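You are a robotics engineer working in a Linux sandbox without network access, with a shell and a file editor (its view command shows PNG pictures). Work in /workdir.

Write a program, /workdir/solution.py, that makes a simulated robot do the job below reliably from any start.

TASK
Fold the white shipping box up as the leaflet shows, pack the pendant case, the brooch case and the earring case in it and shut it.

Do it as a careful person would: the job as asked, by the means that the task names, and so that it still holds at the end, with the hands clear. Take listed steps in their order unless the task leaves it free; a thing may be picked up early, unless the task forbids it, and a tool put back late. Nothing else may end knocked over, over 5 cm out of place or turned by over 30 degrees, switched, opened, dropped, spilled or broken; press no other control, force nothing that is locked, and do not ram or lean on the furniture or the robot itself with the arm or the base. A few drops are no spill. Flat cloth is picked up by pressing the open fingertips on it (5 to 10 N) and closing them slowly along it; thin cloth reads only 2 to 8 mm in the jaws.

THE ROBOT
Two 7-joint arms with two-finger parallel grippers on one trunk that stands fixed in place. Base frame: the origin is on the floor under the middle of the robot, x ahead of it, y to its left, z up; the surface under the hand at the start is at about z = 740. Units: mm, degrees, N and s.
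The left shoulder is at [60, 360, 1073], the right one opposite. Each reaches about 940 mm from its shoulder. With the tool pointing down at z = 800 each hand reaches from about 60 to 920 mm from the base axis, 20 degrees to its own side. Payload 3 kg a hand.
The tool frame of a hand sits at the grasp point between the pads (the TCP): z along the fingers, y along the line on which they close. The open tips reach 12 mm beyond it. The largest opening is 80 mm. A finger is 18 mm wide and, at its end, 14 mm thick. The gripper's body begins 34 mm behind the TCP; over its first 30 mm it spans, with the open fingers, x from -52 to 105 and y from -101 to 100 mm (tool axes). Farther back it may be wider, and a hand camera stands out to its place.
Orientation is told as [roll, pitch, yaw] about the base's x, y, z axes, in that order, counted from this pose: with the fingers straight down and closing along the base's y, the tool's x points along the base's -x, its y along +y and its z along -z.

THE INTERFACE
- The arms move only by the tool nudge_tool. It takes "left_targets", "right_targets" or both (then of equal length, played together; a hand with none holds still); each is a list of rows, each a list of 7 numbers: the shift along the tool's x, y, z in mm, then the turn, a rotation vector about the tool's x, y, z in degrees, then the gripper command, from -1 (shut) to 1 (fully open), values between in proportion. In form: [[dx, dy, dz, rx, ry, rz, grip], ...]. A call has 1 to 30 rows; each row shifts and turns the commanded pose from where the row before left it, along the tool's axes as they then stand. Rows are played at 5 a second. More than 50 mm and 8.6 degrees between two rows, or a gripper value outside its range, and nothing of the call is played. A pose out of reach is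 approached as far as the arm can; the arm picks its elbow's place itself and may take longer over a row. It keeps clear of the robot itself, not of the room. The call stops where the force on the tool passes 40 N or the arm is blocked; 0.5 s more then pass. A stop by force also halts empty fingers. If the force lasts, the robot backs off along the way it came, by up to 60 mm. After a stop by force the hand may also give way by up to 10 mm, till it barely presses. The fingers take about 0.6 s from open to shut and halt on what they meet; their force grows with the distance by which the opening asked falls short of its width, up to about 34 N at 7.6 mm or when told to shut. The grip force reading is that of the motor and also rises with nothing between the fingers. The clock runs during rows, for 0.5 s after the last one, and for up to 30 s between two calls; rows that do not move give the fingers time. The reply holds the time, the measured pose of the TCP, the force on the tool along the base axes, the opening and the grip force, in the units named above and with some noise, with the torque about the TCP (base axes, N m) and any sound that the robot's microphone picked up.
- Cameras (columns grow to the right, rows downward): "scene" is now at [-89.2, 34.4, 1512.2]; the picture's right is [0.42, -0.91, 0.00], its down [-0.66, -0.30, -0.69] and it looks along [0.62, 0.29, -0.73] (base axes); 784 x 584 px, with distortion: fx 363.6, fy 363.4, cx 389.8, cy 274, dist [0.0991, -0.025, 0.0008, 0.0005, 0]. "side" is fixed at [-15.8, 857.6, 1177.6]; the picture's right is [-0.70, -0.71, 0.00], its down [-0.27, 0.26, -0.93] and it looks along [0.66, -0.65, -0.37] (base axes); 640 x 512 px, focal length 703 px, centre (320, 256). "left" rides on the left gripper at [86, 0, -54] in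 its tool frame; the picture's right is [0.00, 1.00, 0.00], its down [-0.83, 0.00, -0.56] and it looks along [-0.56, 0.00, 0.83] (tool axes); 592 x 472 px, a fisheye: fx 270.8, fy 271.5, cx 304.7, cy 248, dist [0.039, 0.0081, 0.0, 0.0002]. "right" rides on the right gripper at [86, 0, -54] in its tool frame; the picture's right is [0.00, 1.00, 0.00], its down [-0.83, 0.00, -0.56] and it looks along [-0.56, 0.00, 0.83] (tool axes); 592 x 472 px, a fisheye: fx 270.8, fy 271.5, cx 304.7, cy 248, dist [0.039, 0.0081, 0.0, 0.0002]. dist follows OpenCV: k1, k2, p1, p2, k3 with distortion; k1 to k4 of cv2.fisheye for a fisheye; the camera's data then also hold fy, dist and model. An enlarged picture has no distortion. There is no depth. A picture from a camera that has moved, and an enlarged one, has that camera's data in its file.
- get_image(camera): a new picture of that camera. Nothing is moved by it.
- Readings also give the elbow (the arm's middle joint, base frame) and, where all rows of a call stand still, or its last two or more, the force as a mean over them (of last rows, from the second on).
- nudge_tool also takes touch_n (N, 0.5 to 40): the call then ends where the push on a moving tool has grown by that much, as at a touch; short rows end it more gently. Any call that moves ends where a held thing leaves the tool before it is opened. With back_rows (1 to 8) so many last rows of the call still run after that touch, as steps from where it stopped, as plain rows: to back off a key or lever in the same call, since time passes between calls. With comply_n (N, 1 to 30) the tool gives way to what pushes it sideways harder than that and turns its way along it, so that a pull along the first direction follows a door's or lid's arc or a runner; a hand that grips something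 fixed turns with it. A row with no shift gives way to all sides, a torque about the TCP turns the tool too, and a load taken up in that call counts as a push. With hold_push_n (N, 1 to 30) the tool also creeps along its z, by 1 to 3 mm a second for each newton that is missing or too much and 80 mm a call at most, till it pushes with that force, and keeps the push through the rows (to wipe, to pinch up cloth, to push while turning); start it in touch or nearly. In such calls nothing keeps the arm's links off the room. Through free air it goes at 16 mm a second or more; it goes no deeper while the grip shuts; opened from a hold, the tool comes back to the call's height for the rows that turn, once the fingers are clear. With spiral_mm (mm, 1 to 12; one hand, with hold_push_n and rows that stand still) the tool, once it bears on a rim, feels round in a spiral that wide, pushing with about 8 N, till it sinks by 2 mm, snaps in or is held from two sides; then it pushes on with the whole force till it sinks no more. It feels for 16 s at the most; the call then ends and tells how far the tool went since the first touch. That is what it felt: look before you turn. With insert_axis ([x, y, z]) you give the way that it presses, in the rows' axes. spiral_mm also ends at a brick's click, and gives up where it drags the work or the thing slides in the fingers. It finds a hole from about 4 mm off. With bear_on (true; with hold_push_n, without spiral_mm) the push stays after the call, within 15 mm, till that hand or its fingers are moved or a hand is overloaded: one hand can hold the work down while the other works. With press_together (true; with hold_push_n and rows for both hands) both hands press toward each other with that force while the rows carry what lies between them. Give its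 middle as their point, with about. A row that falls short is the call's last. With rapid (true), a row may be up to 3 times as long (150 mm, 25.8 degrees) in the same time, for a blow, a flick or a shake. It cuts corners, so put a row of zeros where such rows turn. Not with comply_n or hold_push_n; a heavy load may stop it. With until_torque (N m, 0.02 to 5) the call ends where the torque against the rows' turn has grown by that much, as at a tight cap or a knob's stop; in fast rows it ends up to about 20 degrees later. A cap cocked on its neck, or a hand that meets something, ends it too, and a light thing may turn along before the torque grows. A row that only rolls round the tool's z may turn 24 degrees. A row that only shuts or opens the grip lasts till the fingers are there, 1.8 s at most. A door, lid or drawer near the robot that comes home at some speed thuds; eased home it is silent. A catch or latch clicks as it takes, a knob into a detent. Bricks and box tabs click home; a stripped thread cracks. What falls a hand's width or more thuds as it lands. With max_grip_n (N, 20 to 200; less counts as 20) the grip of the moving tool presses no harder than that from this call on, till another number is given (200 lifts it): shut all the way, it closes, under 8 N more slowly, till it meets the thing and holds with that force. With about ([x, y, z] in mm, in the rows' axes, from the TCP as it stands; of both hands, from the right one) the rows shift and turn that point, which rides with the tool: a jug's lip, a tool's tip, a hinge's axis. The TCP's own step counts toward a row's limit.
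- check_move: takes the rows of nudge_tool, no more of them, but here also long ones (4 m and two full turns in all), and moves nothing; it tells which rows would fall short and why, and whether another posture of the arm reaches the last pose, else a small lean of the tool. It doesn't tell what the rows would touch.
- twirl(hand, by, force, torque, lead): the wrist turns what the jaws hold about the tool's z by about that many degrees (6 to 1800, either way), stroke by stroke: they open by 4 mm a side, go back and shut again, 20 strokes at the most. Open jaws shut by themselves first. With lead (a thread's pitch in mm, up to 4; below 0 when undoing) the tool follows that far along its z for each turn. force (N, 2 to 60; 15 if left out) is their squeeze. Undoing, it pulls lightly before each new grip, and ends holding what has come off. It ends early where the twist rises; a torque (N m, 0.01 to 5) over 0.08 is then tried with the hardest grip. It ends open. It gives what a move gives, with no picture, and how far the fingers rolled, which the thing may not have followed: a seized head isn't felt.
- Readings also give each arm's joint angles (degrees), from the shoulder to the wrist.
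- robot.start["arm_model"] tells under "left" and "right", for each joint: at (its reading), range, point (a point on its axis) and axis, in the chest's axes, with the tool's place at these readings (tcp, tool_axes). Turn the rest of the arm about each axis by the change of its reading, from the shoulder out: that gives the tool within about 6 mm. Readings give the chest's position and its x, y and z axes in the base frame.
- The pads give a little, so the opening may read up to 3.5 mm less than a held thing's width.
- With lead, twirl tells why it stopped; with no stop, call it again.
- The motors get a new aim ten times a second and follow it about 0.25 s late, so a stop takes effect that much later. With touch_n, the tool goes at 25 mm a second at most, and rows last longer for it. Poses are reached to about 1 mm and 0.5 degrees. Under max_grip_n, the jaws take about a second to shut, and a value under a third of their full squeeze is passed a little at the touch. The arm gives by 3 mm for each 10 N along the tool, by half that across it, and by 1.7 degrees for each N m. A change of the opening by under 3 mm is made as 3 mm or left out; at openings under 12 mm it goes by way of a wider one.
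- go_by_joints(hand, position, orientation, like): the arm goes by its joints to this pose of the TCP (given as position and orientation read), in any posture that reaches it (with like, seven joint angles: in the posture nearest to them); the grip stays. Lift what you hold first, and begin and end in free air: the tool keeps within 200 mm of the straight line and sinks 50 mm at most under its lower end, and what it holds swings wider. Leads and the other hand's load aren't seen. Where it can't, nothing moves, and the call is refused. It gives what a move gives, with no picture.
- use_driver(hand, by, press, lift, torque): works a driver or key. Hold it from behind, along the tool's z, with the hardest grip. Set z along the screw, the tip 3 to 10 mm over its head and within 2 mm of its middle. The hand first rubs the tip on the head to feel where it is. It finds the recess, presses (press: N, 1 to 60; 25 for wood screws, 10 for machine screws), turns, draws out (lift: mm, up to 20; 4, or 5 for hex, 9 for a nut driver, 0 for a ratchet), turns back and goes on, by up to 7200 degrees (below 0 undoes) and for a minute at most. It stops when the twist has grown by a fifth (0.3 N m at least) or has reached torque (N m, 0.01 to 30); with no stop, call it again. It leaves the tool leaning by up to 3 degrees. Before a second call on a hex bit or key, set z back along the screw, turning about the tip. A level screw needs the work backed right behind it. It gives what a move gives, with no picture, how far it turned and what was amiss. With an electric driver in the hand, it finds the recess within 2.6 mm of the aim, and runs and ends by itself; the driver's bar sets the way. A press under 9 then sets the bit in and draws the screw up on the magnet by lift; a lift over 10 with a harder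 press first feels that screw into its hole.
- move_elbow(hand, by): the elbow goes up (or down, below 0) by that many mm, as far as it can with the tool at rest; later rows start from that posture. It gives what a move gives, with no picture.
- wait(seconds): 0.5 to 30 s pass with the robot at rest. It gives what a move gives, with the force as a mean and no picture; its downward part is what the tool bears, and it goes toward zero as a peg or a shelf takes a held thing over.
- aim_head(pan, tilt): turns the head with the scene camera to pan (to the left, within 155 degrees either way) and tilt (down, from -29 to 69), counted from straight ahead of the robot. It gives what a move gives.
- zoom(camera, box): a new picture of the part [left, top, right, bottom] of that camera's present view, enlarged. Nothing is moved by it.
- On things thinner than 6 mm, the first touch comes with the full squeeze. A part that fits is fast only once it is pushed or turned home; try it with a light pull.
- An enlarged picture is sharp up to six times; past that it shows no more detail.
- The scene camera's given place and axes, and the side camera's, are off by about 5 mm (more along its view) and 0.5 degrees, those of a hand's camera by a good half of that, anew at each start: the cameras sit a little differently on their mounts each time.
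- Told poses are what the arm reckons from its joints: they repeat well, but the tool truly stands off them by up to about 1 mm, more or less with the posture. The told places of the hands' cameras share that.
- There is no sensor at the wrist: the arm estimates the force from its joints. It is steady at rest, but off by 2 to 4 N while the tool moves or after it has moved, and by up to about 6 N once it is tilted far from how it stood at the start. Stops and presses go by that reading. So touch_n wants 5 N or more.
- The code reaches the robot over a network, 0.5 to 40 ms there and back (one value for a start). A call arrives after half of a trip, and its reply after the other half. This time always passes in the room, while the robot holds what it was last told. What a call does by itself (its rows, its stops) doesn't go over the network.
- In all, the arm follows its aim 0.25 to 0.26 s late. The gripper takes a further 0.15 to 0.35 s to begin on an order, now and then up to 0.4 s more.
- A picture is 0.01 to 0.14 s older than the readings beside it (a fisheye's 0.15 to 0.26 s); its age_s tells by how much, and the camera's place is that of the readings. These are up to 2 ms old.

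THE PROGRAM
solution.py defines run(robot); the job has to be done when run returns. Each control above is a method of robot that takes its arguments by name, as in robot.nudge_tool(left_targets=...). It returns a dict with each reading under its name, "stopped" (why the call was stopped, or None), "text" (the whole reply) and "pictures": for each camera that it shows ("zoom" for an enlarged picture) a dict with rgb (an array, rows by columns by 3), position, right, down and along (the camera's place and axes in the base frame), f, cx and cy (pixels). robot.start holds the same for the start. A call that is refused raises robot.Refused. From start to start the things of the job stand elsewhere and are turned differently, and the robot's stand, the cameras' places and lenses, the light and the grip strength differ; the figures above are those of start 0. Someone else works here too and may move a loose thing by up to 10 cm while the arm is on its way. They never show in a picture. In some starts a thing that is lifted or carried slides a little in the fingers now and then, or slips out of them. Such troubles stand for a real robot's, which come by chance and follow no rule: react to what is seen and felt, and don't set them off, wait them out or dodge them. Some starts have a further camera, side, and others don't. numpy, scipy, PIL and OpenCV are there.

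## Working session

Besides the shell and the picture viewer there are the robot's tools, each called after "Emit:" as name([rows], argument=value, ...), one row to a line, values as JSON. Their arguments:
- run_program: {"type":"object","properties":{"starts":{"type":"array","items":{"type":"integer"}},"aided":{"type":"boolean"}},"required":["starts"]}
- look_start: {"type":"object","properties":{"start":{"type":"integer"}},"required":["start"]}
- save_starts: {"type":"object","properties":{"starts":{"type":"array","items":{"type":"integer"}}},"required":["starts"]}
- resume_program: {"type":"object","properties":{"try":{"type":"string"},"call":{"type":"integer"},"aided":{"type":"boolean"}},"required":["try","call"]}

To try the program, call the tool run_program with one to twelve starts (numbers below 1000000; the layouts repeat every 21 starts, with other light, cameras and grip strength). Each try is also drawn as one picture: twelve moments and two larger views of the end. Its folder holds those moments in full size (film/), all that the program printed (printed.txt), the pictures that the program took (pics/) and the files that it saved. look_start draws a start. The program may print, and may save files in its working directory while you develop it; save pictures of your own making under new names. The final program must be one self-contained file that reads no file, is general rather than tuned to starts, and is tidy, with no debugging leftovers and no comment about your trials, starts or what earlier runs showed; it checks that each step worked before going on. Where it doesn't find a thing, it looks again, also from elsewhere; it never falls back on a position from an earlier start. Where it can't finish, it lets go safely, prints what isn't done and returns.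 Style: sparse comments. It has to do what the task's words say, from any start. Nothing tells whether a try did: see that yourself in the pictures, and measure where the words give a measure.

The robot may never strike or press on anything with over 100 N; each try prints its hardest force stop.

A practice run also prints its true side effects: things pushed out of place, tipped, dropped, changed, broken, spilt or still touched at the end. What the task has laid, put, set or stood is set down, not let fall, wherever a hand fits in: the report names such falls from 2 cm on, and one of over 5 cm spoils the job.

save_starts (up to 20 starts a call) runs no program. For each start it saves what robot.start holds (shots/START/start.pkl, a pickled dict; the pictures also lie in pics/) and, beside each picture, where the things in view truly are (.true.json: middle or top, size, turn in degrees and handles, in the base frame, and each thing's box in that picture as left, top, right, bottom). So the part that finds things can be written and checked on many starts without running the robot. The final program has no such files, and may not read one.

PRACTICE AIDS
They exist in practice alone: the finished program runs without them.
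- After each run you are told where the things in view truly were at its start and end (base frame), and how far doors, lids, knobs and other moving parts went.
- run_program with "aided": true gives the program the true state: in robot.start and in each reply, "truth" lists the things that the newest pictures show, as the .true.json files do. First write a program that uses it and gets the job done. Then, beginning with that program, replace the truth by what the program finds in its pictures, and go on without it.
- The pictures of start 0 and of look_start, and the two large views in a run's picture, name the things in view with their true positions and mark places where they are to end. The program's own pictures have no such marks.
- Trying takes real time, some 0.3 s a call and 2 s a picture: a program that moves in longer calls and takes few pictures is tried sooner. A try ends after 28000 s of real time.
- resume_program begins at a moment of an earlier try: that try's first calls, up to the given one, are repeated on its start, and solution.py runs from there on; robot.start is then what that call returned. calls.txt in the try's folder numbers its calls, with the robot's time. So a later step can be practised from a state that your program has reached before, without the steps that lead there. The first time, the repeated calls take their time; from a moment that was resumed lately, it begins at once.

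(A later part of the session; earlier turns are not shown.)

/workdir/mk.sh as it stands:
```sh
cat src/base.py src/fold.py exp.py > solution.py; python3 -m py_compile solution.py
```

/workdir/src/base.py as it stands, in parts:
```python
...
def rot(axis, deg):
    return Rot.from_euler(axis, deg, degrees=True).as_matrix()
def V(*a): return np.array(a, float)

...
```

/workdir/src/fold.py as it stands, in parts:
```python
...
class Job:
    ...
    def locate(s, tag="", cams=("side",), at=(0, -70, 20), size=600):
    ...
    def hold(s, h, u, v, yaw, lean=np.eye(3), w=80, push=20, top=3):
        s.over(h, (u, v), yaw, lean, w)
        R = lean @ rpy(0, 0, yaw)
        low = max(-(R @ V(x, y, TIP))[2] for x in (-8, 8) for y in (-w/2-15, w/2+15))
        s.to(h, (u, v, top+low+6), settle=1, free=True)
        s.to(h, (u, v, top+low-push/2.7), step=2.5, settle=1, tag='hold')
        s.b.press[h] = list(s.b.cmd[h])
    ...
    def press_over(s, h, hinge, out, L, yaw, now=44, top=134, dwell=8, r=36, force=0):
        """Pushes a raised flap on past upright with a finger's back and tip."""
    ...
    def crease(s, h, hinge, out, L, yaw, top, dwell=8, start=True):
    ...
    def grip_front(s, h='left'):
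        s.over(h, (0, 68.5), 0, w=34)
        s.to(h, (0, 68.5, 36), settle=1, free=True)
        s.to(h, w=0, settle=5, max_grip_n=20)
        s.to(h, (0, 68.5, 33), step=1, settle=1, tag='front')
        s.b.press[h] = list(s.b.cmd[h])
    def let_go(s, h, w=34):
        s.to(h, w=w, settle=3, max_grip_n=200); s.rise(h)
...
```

```bash
cd /workdir; ls; cat src/base.py; cat exp.py
```

```text
__pycache__
ed.py
exp.py
mk.sh
pics
runs
shots
solution.py
src
start0
tools.py
v
zs.sh
import numpy as np, cv2, pickle, time, re
from scipy.spatial.transform import Rotation as Rot
np.set_printoptions(precision=1, suppress=True, linewidth=160)
HANDS = ('left', 'right')
R0 = np.diag([-1.0, 1.0, -1.0])
def rpy(r, p, y):
    return Rot.from_euler('xyz', [r, p, y], degrees=True).as_matrix() @ R0
def rot(axis, deg):
    return Rot.from_euler(axis, deg, degrees=True).as_matrix()
def V(*a): return np.array(a, float)

def project(c, P):
    d = np.asarray(P, float) - c['position']
    x, y, z = d @ c['right'], d @ c['down'], d @ c['along']
    k = c.get('dist')
    if c.get('model') == 'fisheye':
        r = np.hypot(x, y) + 1e-9
        t = np.arctan2(r, z)
        td = t * (1 + k[0]*t**2 + k[1]*t**4 + k[2]*t**6 + k[3]*t**8)
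        a, b = x/r*td, y/r*td
    else:
        a, b = x/z, y/z
        if k is not None:
            r2 = a*a + b*b
            s = 1 + k[0]*r2 + k[1]*r2**2 + k[4]*r2**3
            a, b = a*s + 2*k[2]*a*b + k[3]*(r2+2*a*a), b*s + k[2]*(r2+2*b*b) + 2*k[3]*a*b
    return np.stack([a*c['f'] + c['cx'], b*c.get('fy', c['f']) + c['cy']], -1)

class Bot:
    def __init__(s, robot):
        s.r = robot; s.last = robot.start
        s.cmd = {}; s.press = {}; s.seen = {h: 0 for h in HANDS}
        for h in HANDS:
            s.cmd[h] = [*s.pose(h), float(np.clip(robot.start[h+'_grip_width'], 0, 80))]
        s.verbose = True
    def pose(s, h):
        return np.array(s.last[h+'_position'], float), rpy(*s.last[h+'_orientation'])
    def force(s, h): return np.array(s.last[h+'_contact_force'], float)
    def sync(s, h):
        s.cmd[h][0], s.cmd[h][1] = s.pose(h)
        s.seen[h] = 0
    def trim(s, h):
        """In free air the reading tells where the command stands."""
        s.seen[h] += 1
        g = max(1/s.seen[h], 0.35)
        (p, R), c = s.pose(h), s.cmd[h]
        c[0] = c[0] + g*(p - c[0])
        c[1] = c[1] @ Rot.from_rotvec(g*Rot.from_matrix(c[1].T @ R).as_rotvec()).as_matrix()
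    def wait(s, t=0.5):
        s.last = s.r.wait(seconds=t)
    def play(s, paths, step=30, ang=6, settle=0, tag='', free=False, tries=6, **kw):
        """paths: hand -> list of (p, R, w), equally long; None keeps a value."""
        rows = {h: [] for h in paths}; poses = {h: [] for h in paths}
        cur = {h: list(s.cmd[h]) for h in paths}
        for h in paths: s.press.pop(h, None)
        for k in range(len(next(iter(paths.values())))):
            tgt = {h: [cur[h][i] if v is None else v for i, v in enumerate(paths[h][k])] for h in paths}
            rv = {h: Rot.from_matrix(cur[h][1].T @ tgt[h][1]).as_rotvec(degrees=True) for h in paths}
            n = int(max(1, *[np.ceil(max(np.linalg.norm(tgt[h][0]-cur[h][0])/step, np.linalg.norm(rv[h])/ang) - 1e-6) for h in paths]))
            for h in paths:
                p, R, w = p0, Ra, w0 = cur[h]
                for i in range(1, n+1):
                    aim = Ra @ Rot.from_rotvec(rv[h]*i/n, degrees=True).as_matrix()
                    dp = np.round(R.T @ (p0 + (tgt[h][0]-p0)*i/n - p), 1)
                    dr = np.round(Rot.from_matrix(R.T @ aim).as_rotvec(degrees=True), 1)
                    p, R, w = p + R @ dp, R @ Rot.from_rotvec(dr, degrees=True).as_matrix(), w0 + (tgt[h][2]-w0)*i/n
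                    rows[h].append([float(x) for x in (*dp, *dr, np.clip(w/40-1, -1, 1))])
                    poses[h].append([p, R, w])
                cur[h] = [p, R, w]
        for h in paths:
            rows[h] += [[0.0]*6 + [rows[h][-1][6]]]*settle; poses[h] += [poses[h][-1]]*settle
        N = len(rows[h])
        for i in range(0, N, 30):
            s.last = s.r.nudge_tool(**{h+'_targets': rows[h][i:i+30] for h in paths}, **kw)
            for h in paths: s.cmd[h] = list(poses[h][min(i+30, N)-1])
            if kw.get('hold_push_n'):
                for h in paths: s.sync(h)
            if s.last['stopped']: break
        why = s.last['stopped']
        if free and not why:
            for h in paths: s.trim(h)
        if s.verbose and (tag or why or 'reach' in s.last['text']):
            for h in paths: s.show(h, tag)
        if why:
            for h in HANDS: s.sync(h)
            row = re.search(r'row (\d+)', why)
            k = min(i + (int(row.group(1)) if row else 1), N) - 1
            for h in paths: s.cmd[h][2] = poses[h][k][2]
            for h, c in list(s.press.items()):
                del s.press[h]
                if s.play({h: [c]}, step=2.5): s.press[h] = c
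            if 'left the tool' in why and tries:
                return s.play({h: poses[h][k:] for h in paths}, step*1.5, ang*1.05 if ang < 8 else ang, 0, tag, free, tries-1, **kw)
        return not why
    def show(s, h, tag=''):
        l = s.last
        extra = [x for x in l['text'].split('\n') if any(k in x.lower() for k in ('sound', 'click', 'thud', 'short', 'heard', 'reach', 'leant'))]
        Rr = Rot.from_matrix(s.cmd[h][1].T @ s.pose(h)[1]).magnitude()*57.3
        print(f"{l['t']:.1f} {tag} {h[0]} p{V(*l[h+'_position'])} e{s.pose(h)[0]-s.cmd[h][0]} {Rr:.1f} F{s.force(h)} w{l[h+'_grip_width']}", (l['stopped'] or '')[:90], *extra)
    def go(s, h, p=None, R=None, w=None, **kw):
        return s.play({h: [(None if p is None else V(*p), R, w)]}, **kw)
    def by(s, h, d, w=None, **kw):
        return s.go(h, s.cmd[h][0]+V(*d), None, w, **kw)
    def look(s, cam, P=None, size=None):
        if P is None:
            r = s.r.get_image(camera=cam); s.cams = getattr(s, 'cams', {}); s.cams[cam] = r['pictures'][cam]
        else:
            c = getattr(s, 'cams', {}).get(cam)
            if c is None or cam in HANDS: c = s.look(cam)
            u, v = project(c, P); k = size/2*c['f']/np.linalg.norm(V(*P)-c['position'])
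            H, W = c['rgb'].shape[:2]
            r = s.r.zoom(camera=cam, box=[int(max(0, u-k)), int(max(0, v-k*.75)), int(min(W-1, u+k)), int(min(H-1, v+k*.75))])
        s.truth = r.get('truth', [])
        return r['pictures'][cam if P is None else 'zoom']
    def peek(s, tag, P, size=420, cams=('side', 'scene')):
        th = {}
        for cam in cams:
            s.look(cam, P, size)
            th.update({t['name'].replace('white shipping box', '').strip(): t for t in s.truth})
        box = th.get('')
        print('   PEEK', tag, box and (box['centre'], box['yaw'], box['tilt']), {''.join(w[:2] for w in k.split()): t['now'] for k, t in th.items() if 'now' in t})
        return th
def run(robot):
    j = Job(robot); b = j.b
    j.C = V(504, -7, 740.6); j.locate('start')
    j.over('right', (-55, -304), 0, w=0)
    j.hold('left', 0, -142, 90, rot('x', -42), push=28)
    j.crease('right', (-52, -253, 0), (0, -1, 0), 38, 0, 70, dwell=3)
    j.grip_front(); j.locate('grip')
    j.raise_back()
    j.lay_back()
```

```bash
cd /workdir; cat src/fold.py; cat tools.py; cat zs.sh; cat ed.py; ls runs | tail -5; tail -3 runs/044*/calls.txt
```

```text
sin = lambda d: np.sin(np.radians(d))
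cos = lambda d: np.cos(np.radians(d))
UP = V(0, 0, 1)
TIP = 12.0
def turn(axis, deg): return Rot.from_rotvec(np.asarray(axis, float)*deg, degrees=True).as_matrix()
PARK = {'left': V(430, 330, 980), 'right': V(430, -330, 980)}

class Job:
    def __init__(s, robot):
        s.b = Bot(robot); s.r = robot
        s.C = V(545, 51, 740.6); s.A = np.eye(3)
    def P(s, *p): return s.C + s.A @ V(*p)
    def loc(s, p): return s.A.T @ (p - s.C)
    def locate(s, tag="", cams=("side",), at=(0, -70, 20), size=600):
        v = s.b.verbose
        th = {}
        for cam in cams:
            s.b.look(cam, s.P(*at), size)
            th.update({t['name'].replace('white shipping box', '').strip(): t for t in s.b.truth})
        if '' in th:
            box = th['']; c = V(*box['centre'][:2]); yaw = box['yaw'] + 180
            yaw = (yaw + 180) % 360 - 180
            s.C = V(*c, 740.6); s.A = rot('z', yaw)
        s.th = th
        ang = {''.join(w[0] for w in k.split()): t['now'] for k, t in th.items() if 'now' in t}
        s.shown = getattr(s, 'shown', {})
        new = {k: a for k, a in sorted(ang.items()) if abs(a - s.shown.get(k, 0)) > 0.9}
        s.shown.update(new)
        print('   #', tag, '' in th and (*box['centre'], yaw, box['tilt']), ' '.join(f'{k}={a:.0f}' for k, a in new.items()))
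        return ang
    def path(s, h, pts, **kw):
        """Poses in the box's frame."""
        return s.b.play({h: [(None if p is None else s.P(*p), None if R is None else s.A @ R, w) for p, R, w in pts]}, **kw)
    def to(s, h, p=None, R=None, w=None, **kw): return s.path(h, [(p, R, w)], **kw)
    def at(s, h): return s.loc(s.b.cmd[h][0])
    def rise(s, h, z=130):
        p = s.at(h)
        if p[2] < z - 3: s.to(h, (p[0], p[1], z), free=True)
    def yaw_of(s, h):
        x = s.b.cmd[h][1][:, 0] ; y = s.b.cmd[h][1][:, 1]
        a = np.degrees(np.arctan2(y[0]*-1 - x[1], y[1] - x[0]))
        mid = 65 if h == 'right' else -65
        return (a - mid + 180) % 360 - 180 + mid
    def over(s, h, p, yaw, lean=np.eye(3), w=None, z=130):
        """Up, across and round to above p, keeping the wrist within its range."""
        s.rise(h, min(z, 130)); s.tuck(h)
        a = s.at(h); y0 = s.yaw_of(h) - np.degrees(np.arctan2(s.A[1, 0], s.A[0, 0]))
        e = V(p[0], p[1], z)
        if abs(y0-yaw) > 100:
            s.to(h, (a+e)/2, rpy(0, 0, (y0+yaw)/2), step=45, ang=8); s.tuck(h)
        s.path(h, [(e, lean @ rpy(0, 0, yaw), w)], step=45, ang=8, free=True)
        s.tuck(h)
    def park(s, h, yaw=0):
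        s.rise(h); s.over(h, s.loc(PARK[h]), yaw, z=240)
    def hold(s, h, u, v, yaw, lean=np.eye(3), w=80, push=20, top=3):
        s.over(h, (u, v), yaw, lean, w)
        R = lean @ rpy(0, 0, yaw)
        low = max(-(R @ V(x, y, TIP))[2] for x in (-8, 8) for y in (-w/2-15, w/2+15))
        s.to(h, (u, v, top+low+6), settle=1, free=True)
        s.to(h, (u, v, top+low-push/2.7), step=2.5, settle=1, tag='hold')
        s.b.press[h] = list(s.b.cmd[h])
    def lift(s, h, hinge, out, L, yaw, top=88, first=36):
        s.first_stroke(h, hinge, out, L, yaw, first)
        hinge, out = V(*hinge), V(*out)
        def tcp(r, z): return (hinge + out*(r+13.5) + UP*(z+TIP), None, None)
        s.path(h, [tcp(L+3, 1), tcp(L-3, 1)], step=1.5, tag='touch')
        s.path(h, [tcp(L*cos(t) + 1.5*sin(t) - 3*np.clip((80-t)/40, 0, 1), max(1, L*sin(min(t, 58))-7)) for t in np.arange(12, top+1, 4)], step=5, settle=8, tag='lift')
        s.locate('lifted')
        s.path(h, [tcp(L+3, L*0.7)], step=12)
        s.rise(h, 90)
    def unlift(s, h, out, L):
        s.path(h, [(s.at(h) + V(*out)*L*0.9 + UP*5, None, None)], step=15)
    def raise_sides(s):
        for k in (-1, 1):
            s.locate('before')
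            s.hold('left', -k*12, 25, 90, rot('x', -42), push=26)
            s.lift('right', (k*97, -25, 0), (k, 0, 0), 48, 90)
            s.locate('up')
            s.to('right', (k*(97+48+15), -25, 30), step=15)
            s.rise('right'); s.rise('left', 60)
            s.locate('free')
            if k < 0: s.over('right', (0, -150), 90)
    def overfold_side(s, h, k, yaw, now=48, top=128, r=46):
        def pose(t, w, r=r):
            d = V(k*cos(t), 0, sin(t))
            return (V(k*97, 0, 1.5) + d*r, rot('y', k*(90-t)) @ rpy(0, 0, yaw), w)
        a = 66
        p, R, _ = pose(a, 44, r+8)
        p = p + V(k*8, 0, -8)
        s.over(h, p, yaw, rot('y', k*(90-a)), 44)
        s.to(h, p + V(k*10, 0, 35), free=True)
        s.path(h, [(p, R, 44), pose(a, 30), pose(a, 10), pose(a, 0)], step=10, settle=2, tag='grip')
        s.locate('gripped')
        s.path(h, [pose(t, 0) for t in np.linspace(a, top, 12)], tag='over')
        s.locate('over')
        s.b.wait(8)
        s.path(h, [pose(t, 0) for t in np.linspace(top, 80, 9)] + [pose(80, 30)], settle=3, tag='back')
        s.path(h, [pose(80, 30, r+30)])
        s.locate('free')
    def press_over(s, h, hinge, out, L, yaw, now=44, top=134, dwell=8, r=36, force=0):
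        """Pushes a raised flap on past upright with a finger's back and tip."""
        hinge, out = V(*hinge), V(*out)
        def tcp(a, z): return (hinge + out*(a+13.5) + UP*(z+TIP), None, None)
        def tip(t, r=r): return tcp(r*cos(t) + 1.5*sin(t), 1.5 + r*sin(t) - 1.5*cos(t))
        z0 = L*sin(now) - 9
        s.over(h, tcp(L+6, 0)[0], yaw, w=0)
        s.path(h, [tcp(L+6, z0)], settle=1, free=True)
        s.path(h, [tcp(L*cos(now)+1.5, z0)], step=4)
        s.path(h, [tcp(L*cos(t)+1.5*sin(t), z0 + (r+1.5-z0)*(sin(t)-sin(now))/(1-sin(now))) for t in np.linspace(now, 90, 8)[1:]] + [tip(t) for t in np.linspace(90, top, 9)[1:]], step=6, settle=1, tag='over')
        s.locate('over')
        while force and s.b.force(h)[2] < force and top < 178:
            top += 5
            s.path(h, [tip(top)], step=1.5, settle=2, tag=f'{top}')
            s.locate()
        s.b.wait(dwell)
        s.path(h, [tip(t) for t in np.linspace(top, 90, 6)[1:]] + [tcp(L*0.6, r+4)], step=8)
        s.rise(h)
        s.locate('free')
    def fold_ear(s, h, k, m, yaw, top=141, dwell=8, r=47, z=14, start=-20, sink=3):
        """Ear of side k (-1 near, 1 far) at end m (1 front, -1 back)."""
        def tcp(t, gap=0):
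            d, n = V(-k*sin(t), m*cos(t), 0), V(k*cos(t), m*sin(t), 0)
            axis = V(k*97.5, m*68, z + TIP - sink*np.clip((t-90)/50, 0, 1))
            return (axis + d*r + n*(10.5+gap), rpy(0, 0, yaw + k*m*max(t, 0)), 0)
        s.over(h, tcp(start, gap=16)[0], yaw, w=0)
        s.path(h, [tcp(start, gap=16)], settle=1, free=True)
        s.path(h, [tcp(start, 6)] + [tcp(t) for t in np.arange(start, 46, 5)], step=6, tag='ear45')
        s.locate('45')
        s.path(h, [tcp(t) for t in np.linspace(45, top, 17)[1:]], step=8, settle=1, tag='ear')
        s.locate('over')
        s.b.wait(dwell)
        s.path(h, [tcp(t) for t in np.linspace(top, 65, 10)[1:]], step=12, ang=8.5)
        s.rise(h)
        s.locate('free')
    def tuck(s, h):
        side = 1 if h == 'left' else -1
        if side*s.b.last[h+'_elbow'][1] > 350:
            e = s.b.last[h+'_elbow']
            s.b.last = s.r.move_elbow(hand=h, by=120)
            print('   elbow', h, e, s.b.last[h+'_elbow'])
    def chain(s, a, b, r, off=1.5, share=0.5):
        """Point on the inner wall's outer face, r from its hinge, with the front wall at a and the two top creases at b together."""
        d = lambda t: V(0, cos(t), sin(t))
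        return V(0, 72, 1.5) + 48*d(a) + 6*d(a+b*share) + r*d(a+b) + off*d(a+b-90)
    def roll_front(s, h='left'):
        bc = s.by_corner
        s.over(h, bc((0, 125, 0), 1, 47)[0], 0, w=47)
        s.path(h, [bc((0, 125, 78), 1, 47)], free=True, settle=2)
        pts = [bc(s.chain(a, b, 33, share=0.9), 1, 47) for a, b in ((52, 45), (65, 45), (78, 46), (88, 50), (90, 60))]
        pts += [bc(s.chain(90, b, 38, share=1), 1, 47, t) for b, t in ((66, 4), (74, 8), (82, 12))] + [bc((0, 29, 50), 0, 47, 15)]
        s.path(h, pts, step=5, tag='top'); s.locate('top', at=(0, 60, 30), size=260)
        def down(b, r=38):
            p = V(0, 65 + r*cos(b+90) + 1.5*cos(b), 48 + r*sin(b+90) + 1.5*sin(b))
            t = 15 - 23*np.clip((b-105)/50, 0, 1)
            return bc(p, 0, (75-p[1])/cos(t), t)
        s.path(h, [down(b) for b in (100, 110, 120, 130, 140, 150, 156)], step=2.5, settle=2, tag='down')
        s.locate('', at=(0, 60, 30), size=260)
        def squeeze(v, t): return (V(0, v, 13) - rot('x', -t) @ V(0, 0, -TIP), rot('x', -t) @ R0, 0)
        s.to(h, w=0, settle=3, tag='shut'); s.locate('', at=(0, 60, 30), size=260)
        for v, t in ((64, 0), (66, 7), (67, 14), (68, 0)):
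            s.path(h, [squeeze(v, t)], ang=2, settle=2, tag=f't{t}')
            s.locate('', at=(0, 60, 30), size=260)
        s.to(h, w=30, settle=3); s.rise(h)
        s.locate('free', ('side', 'scene'), (0, 60, 30), 260)
    def first_stroke(s, h, hinge, out, L, yaw, top):
        """Starts a flat flap by the friction of a finger's back on its edge."""
        hinge, out = V(*hinge), V(*out)
        def tcp(r, z): return (hinge + out*(r+13.5) + UP*(z+TIP), None, None)
        s.over(h, tcp(L+8, 0)[0], yaw, w=0)
        s.path(h, [tcp(L+4, 6)], settle=1, free=True); s.path(h, [tcp(L+4, 0), tcp(L-2, 0)], step=1.5, settle=1, tag='down')
        ax = [float(x) for x in np.round(s.b.cmd[h][1].T @ s.A @ -out, 2)]
        s.path(h, [tcp(L-2, 0)]*4 + [tcp(L*cos(t)-2, L*sin(t)) for t in np.linspace(0, top, int(top/3)+1)[1:]], step=4, settle=5, tag='rise', hold_push_n=11, insert_axis=ax)
        s.locate('risen')
        s.b.wait(2)
        s.path(h, [tcp(L+5, L*sin(top-3)), tcp(L+5, 3)], step=8, settle=1, free=True)
        s.locate('rest')
    def start_front(s, h='left'):
        bc = s.by_corner
        s.over(h, bc((0, 181, 1), 1, 0)[0], 0, w=0)
        s.path(h, [bc((0, 178, 7), 1, 0)], settle=1, free=True)
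        s.path(h, [bc((0, 177, 0.3), 1, 0), bc((0, 168.5, 0.3), 1, 0)], step=1.5, tag='touch')
        way = [(168.5, 4), (168, 9), (167, 14), (165.5, 19), (163.5, 24), (161, 29), (158, 33), (154, 37), (150, 40), (146, 42), (142, 44)]
        for part in (way[:7], way[7:9], way[9:]):
            s.path(h, [bc((0, v, z), 1, 0) for v, z in part], step=5, settle=2, tag='one')
            s.locate('one')
        s.b.wait(5)
        s.path(h, [bc((0, v, z), 1, 0) for v, z in ((150, 44), (165, 44), (180, 50), (190, 90))], step=12, free=True)
        s.locate('rest')
    def by_corner(s, p, back, w, tilt=0):
        R = rot('x', -tilt) @ rpy(0, 0, 0)
        return (V(*p) - R @ V(0, -w/2 - 13.5*back, TIP), R, w)
    def raise_front(s, h='left'):
        R = rot('x', -45) @ rpy(0, 0, 90)
        def K(v, z, x=9): return (V(0, v, z) - R @ V(x, 0, TIP), R, 0)
        def arc(t, r=61): return K(72 + r*cos(t), 1.5 + r*sin(t))
        s.over(h, K(185, 0)[0], 90, rot('x', -45), 0, z=100)
        s.path(h, [K(185, 14)], settle=1, free=True)
        s.path(h, [K(160, 14), K(140, 16)], step=6, tag='in'); s.locate('in')
        s.path(h, [arc(t) for t in np.arange(20, 50, 6)], step=8, tag='up'); s.locate('up')
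        s.path(h, [arc(t) for t in np.arange(50, 80, 6)], step=8, tag='up'); s.locate('up')
        s.path(h, [arc(t) for t in np.arange(80, 101, 4)], step=5, tag='up'); s.locate('up', at=(0, 60, 30), size=300)
        def over(t, r): return K(72 + r*cos(t) + 1.5*sin(t), 49.5 + r*sin(t) - 1.5*cos(t), -9)
        s.path(h, [over(135, 12), over(150, 20), over(165, 26), over(178, 30)], step=5, tag='top'); s.locate('top', at=(0, 60, 30), size=300)
        s.b.wait(8)
        s.path(h, [K(60, 75, -9), K(100, 85, -9), K(140, 90, -9)], step=12); s.locate('rest')
    def start_flap(s, h, hinge, out, L, yaw, top=48):
        """Starts a flat flap by the friction of a fingertip on its edge; gives the hinge as felt."""
        hinge, out = V(*hinge), V(*out)
        def tcp(r, z): return (hinge + out*(r+13.5) + UP*(z+TIP), None, None)
        s.over(h, tcp(L+8, 0)[0], yaw, w=0)
        s.path(h, [tcp(L+5, 7)], settle=1, free=True)
        s.path(h, [tcp(L+5, 0.2)], step=1.5)
        for r in np.arange(L-1, L-9, -2):
            s.path(h, [tcp(r, 0.2)], step=1.5, settle=1)
            felt = (s.loc(s.b.pose(h)[0]) - hinge) @ out - 13.5
            if felt - r > 1.6: break
        print('   felt', round(felt - L, 1), round(felt - r, 1), s.b.force(h))
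        hinge = hinge + out*(felt - L)
        s.path(h, [tcp((L-3.6)*cos(t), 0.2 + (L-2)*sin(t)) for t in np.arange(0, top+1, 4)], step=5, settle=2, tag='one')
        s.locate('one')
        s.b.wait(2)
        s.path(h, [tcp(L+5, L*sin(top)), tcp(L+5, 3)], step=8, free=True)
        s.locate('rest')
        return hinge
    def crease(s, h, hinge, out, L, yaw, top, dwell=8, start=True):
        if start: hinge = s.start_flap(h, hinge, out, L, yaw)
        hinge, out = V(*hinge), V(*out)
        def tcp(r, z): return (hinge + out*(r+13.5) + UP*(z+TIP), None, None)
        if not start:
            s.over(h, tcp(L+8, 0)[0], yaw, w=0); s.path(h, [tcp(L+5, 7)], settle=1, free=True)
        r = L - 8
        def tip(t): return tcp(r*cos(t) + 1.5*sin(t), 1.5 + r*sin(t) - 1.5*cos(t))
        pts = [tcp(L+2, 2)] + [tcp(L*cos(t) + 1.5*sin(t) - 2.5*np.clip((70-t)/30, 0, 1), min(r+1.5, max(2, L*sin(t)-9))) for t in np.arange(20, min(top, 90)+1, 5)]
        s.path(h, pts, step=5, tag='up'); s.locate('up')
        if top <= 90:
            s.b.wait(dwell)
            s.path(h, [tcp(L+10, L-8)], step=10); s.locate('free')
            return hinge
        s.path(h, [tip(t) for t in np.linspace(90, top, 12)[1:]], step=5, settle=1, tag='over')
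        s.locate('over')
        s.b.wait(dwell)
        s.path(h, [tip(t) for t in np.linspace(top, 100, 6)[1:]] + [tcp(12, r+4)], step=8)
        s.rise(h)
        s.locate('free')
    def raise_lid(s, h='right'):
        hinge = s.start_flap(h, (0, -72, 0), (0, -1, 0), 182.5, 0, 36)
        R = rot('x', 45) @ rpy(0, 0, -90)
        def K(v, z, x=9): return (V(0, v, z) - R @ V(x, 0, TIP), R, 0)
        def arc(t, r=160): return K(-72 - r*cos(t) - 1.5*sin(t), 1.5 + r*sin(t))
        s.path(h, [((0, -300, 30), None, None)])
        s.over(h, K(-285, 0)[0], -90, rot('x', 45), 0, z=110)
        s.path(h, [K(-285, 16)], settle=1, free=True)
        s.path(h, [K(-255, 16), arc(9)], step=6, tag='in'); s.locate('in')
        s.path(h, [arc(t) for t in np.arange(12, 50, 4)], step=12, tag='up'); s.locate('up')
        s.path(h, [arc(t) for t in np.arange(50, 102, 4)], step=12, tag='up'); s.locate('up')
        s.b.wait(8)
        s.path(h, [arc(t) for t in np.arange(95, 45, -6)] + [K(-230, 150)], step=20); s.locate('rest')
    def shut_lid(s, h='right'):
        def pose(t, r):
            lean = np.interp(t, (100, 180), (45, 15))
            R = rot('x', lean) @ rpy(0, 0, 90)
            d, n = V(0, -cos(t), sin(t)), V(0, -sin(t), -cos(t))
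            low = min((R @ V(x, 0, TIP) for x in (-9, 9)), key=lambda c: c @ n)
            return (V(40, -72, 49.5) + d*(r-28) + n*1.5 - low, R, 0)
        s.over(h, (40, -230), 90, rot('x', 45), 0, z=190)
        R = pose(90, 0)[1]
        def arc(t, r=120): return (V(40, -72 - r*cos(t) - 1.5*sin(t), 1.5 + r*sin(t)) - R @ V(-9, 0, TIP), R, 0)
        s.path(h, [arc(t) for t in np.arange(50, 95, 4)], step=12, tag='up'); s.locate('up')
        for part, r in (((100, 110, 120), 100), ((128, 136, 144, 150), 101), ((155, 160, 165), 102), ((170, 175), 103), ((178, 181, 183), 103)):
            ok = s.path(h, [pose(t, r) for t in part], step=5, settle=1, tag=f't{part[-1]}')
            s.locate('', at=(0, 0, 40), size=330)
            if not ok: break
        s.b.wait(3)
        s.b.by(h, (0, 0, 60), step=10)
        s.b.wait(3)
        s.locate('end', ('side', 'scene'), (0, 0, 40), 330)
    def grip_front(s, h='left'):
        s.over(h, (0, 68.5), 0, w=34)
        s.to(h, (0, 68.5, 36), settle=1, free=True)
        s.to(h, w=0, settle=5, max_grip_n=20)
        s.to(h, (0, 68.5, 33), step=1, settle=1, tag='front')
        s.b.press[h] = list(s.b.cmd[h])
    def let_go(s, h, w=34):
        s.to(h, w=w, settle=3, max_grip_n=200); s.rise(h)
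    def raise_back(s, h='right'):
        R = rot('x', 45) @ rpy(0, 0, -90)
        def K(v, z, x=9): return (V(0, v, z) - R @ V(x, 0, TIP), R, 0)
        def arc(t, r=198): return K(-72 - r*cos(t), 1.5 + r*sin(t))
        s.over(h, K(-300, 0)[0], -90, rot('x', 45), 0, z=110)
        s.path(h, [K(-300, 14.5)], settle=1, free=True)
        s.path(h, [K(-275, 14.5), arc(7, 200), arc(12)], step=6, tag='in'); s.locate('in')
        s.path(h, [arc(t) for t in np.arange(15, 50, 3)], step=12, tag='up'); s.locate('up')
        s.path(h, [arc(t) for t in np.arange(50, 102, 3)], step=12, tag='up'); s.locate('up', at=(0, -70, 80))
        s.path(h, [arc(t) for t in np.arange(95, 35, -6)] + [K(-270, 130)], step=20); s.locate('rest')
    def lay_back(s, h='right'):
        def arc(t, r=125): return (V(-112, -72 - r*cos(t) + 13.5, 3 + r*sin(t) + TIP), None, None)
        s.rise(h, 220)
        s.over(h, arc(55)[0], 0, w=0, z=220)
        s.path(h, [arc(55)], free=True)
        s.path(h, [arc(t) for t in np.arange(50, 1, -4)], step=10, tag='down'); s.locate('down')
        s.b.wait(2)
        s.rise(h); s.locate('rest')
import cv2, json, numpy as np, glob
def load(path):
    c = json.load(open(path.replace('.png','.json')))
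    for k in ('position','right','down','along'): c[k]=np.array(c[k],float)
    c['rgb']=cv2.imread(path)[:,:,::-1].copy()
    return c
def proj(c,P):
    P=np.asarray(P,float); d=P-c['position']
    x,y,z=d@c['right'],d@c['down'],d@c['along']
    k=c.get('dist'); fy=c.get('fy',c['f'])
    if c.get('model')=='fisheye':
        r=np.hypot(x,y)+1e-9; t=np.arctan2(r,z); td=t*(1+k[0]*t**2+k[1]*t**4+k[2]*t**6+k[3]*t**8)
        a,b=x/r*td,y/r*td
    else:
        a,b=x/z,y/z
        if k is not None:
            r2=a*a+b*b; s=1+k[0]*r2+k[1]*r2**2+k[4]*r2**3
            a,b=a*s+2*k[2]*a*b+k[3]*(r2+2*a*a), b*s+k[2]*(r2+2*b*b)+2*k[3]*a*b
    return np.stack([a*c['f']+c['cx'],b*fy+c['cy']],-1)
def ortho(c,x0,x1,y0,y1,z,s):
    X,Y=np.meshgrid(np.arange(x1,x0,-1/s),np.arange(y1,y0,-1/s),indexing='ij')
    uv=proj(c,np.stack([X,Y,np.full_like(X,z)],-1)).astype(np.float32)
    return cv2.remap(c['rgb'],uv[...,0],uv[...,1],cv2.INTER_CUBIC)
def grid(im,x0,x1,y0,y1,s,step=20):
    im=im.copy()
    for x in range(int(np.ceil(x0/step))*step,x1,step):
        v=int((x1-x)*s); cv2.line(im,(0,v),(12,v),(255,0,0),1); cv2.putText(im,str(x),(12,v+4),0,.4,(255,0,0),1)
        for y in range(int(np.ceil(y0/step))*step,y1,step): cv2.circle(im,(int((y1-y)*s),v),1,(255,0,0),-1)
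    for y in range(int(np.ceil(y0/step))*step,y1,step):
        u=int((y1-y)*s); cv2.putText(im,str(y),(u-10,12),0,.4,(255,0,0),1)
    return im
def save(p,im): cv2.imwrite(p,np.ascontiguousarray(im[:,:,::-1]))
def montage(paths,out,cols=3,w=None,rot=False,label=True):
    ims=[]
    for p in paths:
        im=cv2.imread(p)
        if rot: im=im[::-1,::-1].copy()
        if w: im=cv2.resize(im,(w,int(im.shape[0]*w/im.shape[1])),interpolation=cv2.INTER_AREA)
        if label: cv2.putText(im,p.split('/')[-1][:-4],(4,16),0,.5,(0,0,255),1)
        ims.append(im)
    H=max(i.shape[0] for i in ims); W=max(i.shape[1] for i in ims)
    rows=(len(ims)+cols-1)//cols; M=np.zeros((rows*H,cols*W,3),np.uint8)
    for k,im in enumerate(ims): M[k//cols*H:k//cols*H+im.shape[0],k%cols*W:k%cols*W+im.shape[1]]=im
    cv2.imwrite(out,M)
tail -n ${2:-60} runs/$1*/calls.txt | grep zoom | awk '{printf "%s@%s ",$1,$2}'; echo; tail -1 runs/$1*/calls.txt
import re,sys
def rep(path, name, new):
    """replace method/function `name` in path by text new (append if missing)"""
    s=open(path).read()
    ind=re.match(r' *',new.lstrip('\n')).group(0)
    m=re.search(r'^'+ind+r'def '+name+r'\(.*?(?=^ {0,%d}(?:def |class |[A-Za-z#])|\Z)'%len(ind),s,re.S|re.M)
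    new=new.lstrip('\n')
    s = s[:m.start()]+new+s[m.end():] if m else s+new
    open(path,'w').write(s)
def put(path, text):
    ind=re.match(r' *',text.lstrip('\n')).group(0)
    for part in re.split(r'(?m)^(?='+ind+r'def )',text.lstrip('\n')):
        if part.strip(): rep(path, re.match(r' *def (\w+)',part).group(1), part)
if __name__=='__main__': put(sys.argv[1], sys.stdin.read())
040_start0
041_start0
042_start0
043_start0
044_start0
291 496.8 s wait
292 498.1 s nudge_tool
293 498.1 s zoom
```

```bash
cd /workdir; ls runs/044_start0; ls runs/044_start0/pics | tail -8; cat runs/044_start0/printed.txt | tail -30; cat start0/pics/000_scene.json; ls shots/0 shots/0/pics; nproc; free -g
```

```text
calls.txt
film
film.png
pics
printed.txt
solution.py
331_zoom.json
331_zoom.png
333_zoom.json
333_zoom.png
340_zoom.json
340_zoom.png
343_zoom.json
343_zoom.png
   # start (509.0, -7.0, 741.0, 4.0, 0) fw=90 iw=98 lbe=91 ls=90 rbe=84 rs=90 wt=81
   elbow right [148.1, -350.8, 1387.0] [147.0, -351.0, 1387.9]
428.0 hold l p[ 519.6 -149.7  757.8] e[ 0.7 -1.  10.3] 0.4 F[-4.6  6.3 21.7] w79.8 
   elbow right [147.0, -351.0, 1387.9] [147.0, -351.0, 1387.9]
   elbow right [150.0, -352.9, 1387.1] [150.0, -352.9, 1387.1]
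   felt 1.2 2.2 [-1.7 -6.1 -0.3]
438.8 one r p[ 477.  -303.9  780.6] e[-0.4 -3.3  1.1] 0.2 F[-3.4 -9.6  3.5] w0.0 
   # one (509.0, -7.0, 742.0, 4.0, 0) lf=44
   # rest (509.0, -7.0, 742.0, 4.0, 0) lf=20
446.4 up r p[ 477.4 -292.8  779.6] e[ 0.6 -0.8  0.3] 0.1 F[ 1.4 -4.5 -2.5] w0.0 
   # up (509.0, -7.0, 742.0, 4.0, 0) lf=65
   # free (509.0, -7.0, 742.0, 4.0, 0) lf=35
461.9 front l p[504.2  60.6 776.8] e[-0.  -0.7  3.2] 0.2 F[-1.8 -0.4  8.3] w9.5 
   # grip (508.0, -8.0, 742.0, 4.0, 0) 
   elbow right [169.0, -355.1, 1380.8] [169.0, -355.1, 1380.8]
   elbow right [234.0, -394.1, 1347.2] [234.0, -394.1, 1347.2]
472.1 in r p[ 527.9 -288.   785.6] e[ 0.4 -0.1  0.2] 0.1 F[-0.2  0.1 -2. ] w0.0 
   # in (509.0, -7.0, 742.0, 4.0, 0) l=4 lf=37
475.1 up r p[ 524.5 -225.9  890.9] e[ 0.2 -0.1 -0.5] 0.1 F[-0.1 -2.9 -0.7] w0.0 
   # up (509.0, -7.0, 744.0, 4.0, 2) fw=90 l=14 rbe=84
479.2 up r p[512.1 -55.9 938.9] e[-0.3  0.1  0.3] 0.1 F[ 0.2 -1.7  3.4] w0.0 
   # up (509.0, -7.0, 741.0, 4.0, 0) bw=89 fw=90 l=12
   # rest (509.0, -7.0, 741.0, 4.0, 0) bw=35 l=0 lf=35
   elbow right [158.0, -371.0, 1383.8] [159.0, -371.1, 1384.0]
494.3 down r p[ 410.2 -197.9  759.7] e[ 0.1 -0.1 -0.2] 0.1 F[-1.  -1.   2.2] w0.0 
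   # down (509.0, -7.0, 741.0, 4.0, 0) bw=4 l=-3
   # rest (509.0, -7.0, 741.0, 4.0, 0) bw=9
{"position": [-89.2, 34.4, 1512.2], "right": [0.4187, -0.9081, 0.0], "down": [-0.6602, -0.3044, -0.6867], "along": [0.6236, 0.2875, -0.727], "f": 363.6, "cx": 389.8, "cy": 274.0, "fy": 363.4, "dist": [0.0991, -0.025, 0.0008, 0.0005, 0], "model": "radial", "age_s": 0.034}shots/0:
pics
start.pkl

shots/0/pics:
000_left.json
000_left.png
000_left.true.json
000_right.json
000_right.png
000_right.true.json
000_scene.json
000_scene.png
000_scene.true.json
000_side.json
000_side.png
000_side.true.json
2
               total        used        free      shared  buff/cache   available
Mem:               3           0           3           0           0           3
Swap:              0           0           0
```

View /workdir/start0/pics/000_scene.png

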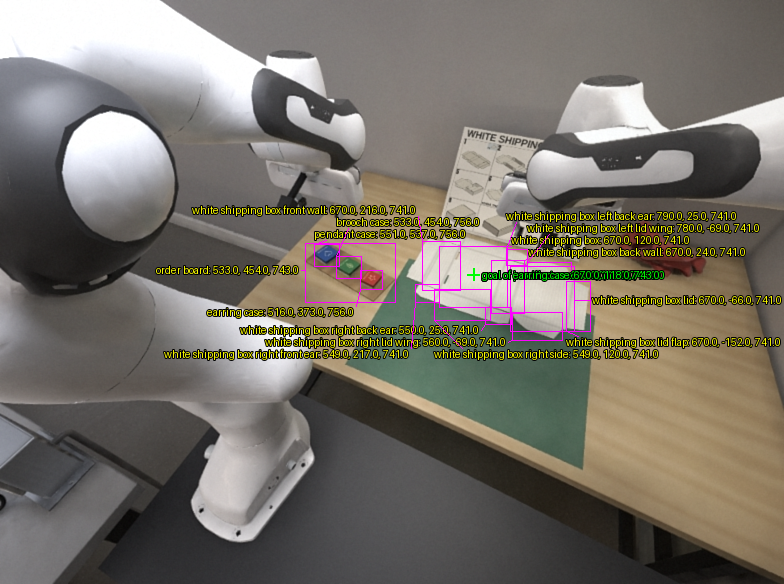

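```bash
cd /workdir; cat > exp.py <<'EOF'
def run(robot):
    j = Job(robot); b = j.b
    j.C = V(504, -7, 740.6); j.locate('start')
    b.cmd['left'][2] = 0
    j.let_go('left')
    j.hold('left', 0, -142, 90, rot('x', -42), push=28)
    j.locate('held')
    j.crease('right', (-92, -205, 0), (-1, 0, 0), 39, 90, 146)
    j.crease('right', (92, -205, 0), (1, 0, 0), 39, 90, 146)
    j.locate('wings')
    j.grip_front(); j.locate('grip')
    j.press_over('right', (0, -253, 0), (0, -1, 0), 38, 0, now=35, top=178, r=30)
    j.locate('end', ('side', 'scene'), (0, -150, 20), 400)
EOF
sh mk.sh
```

```text
(no output)
```

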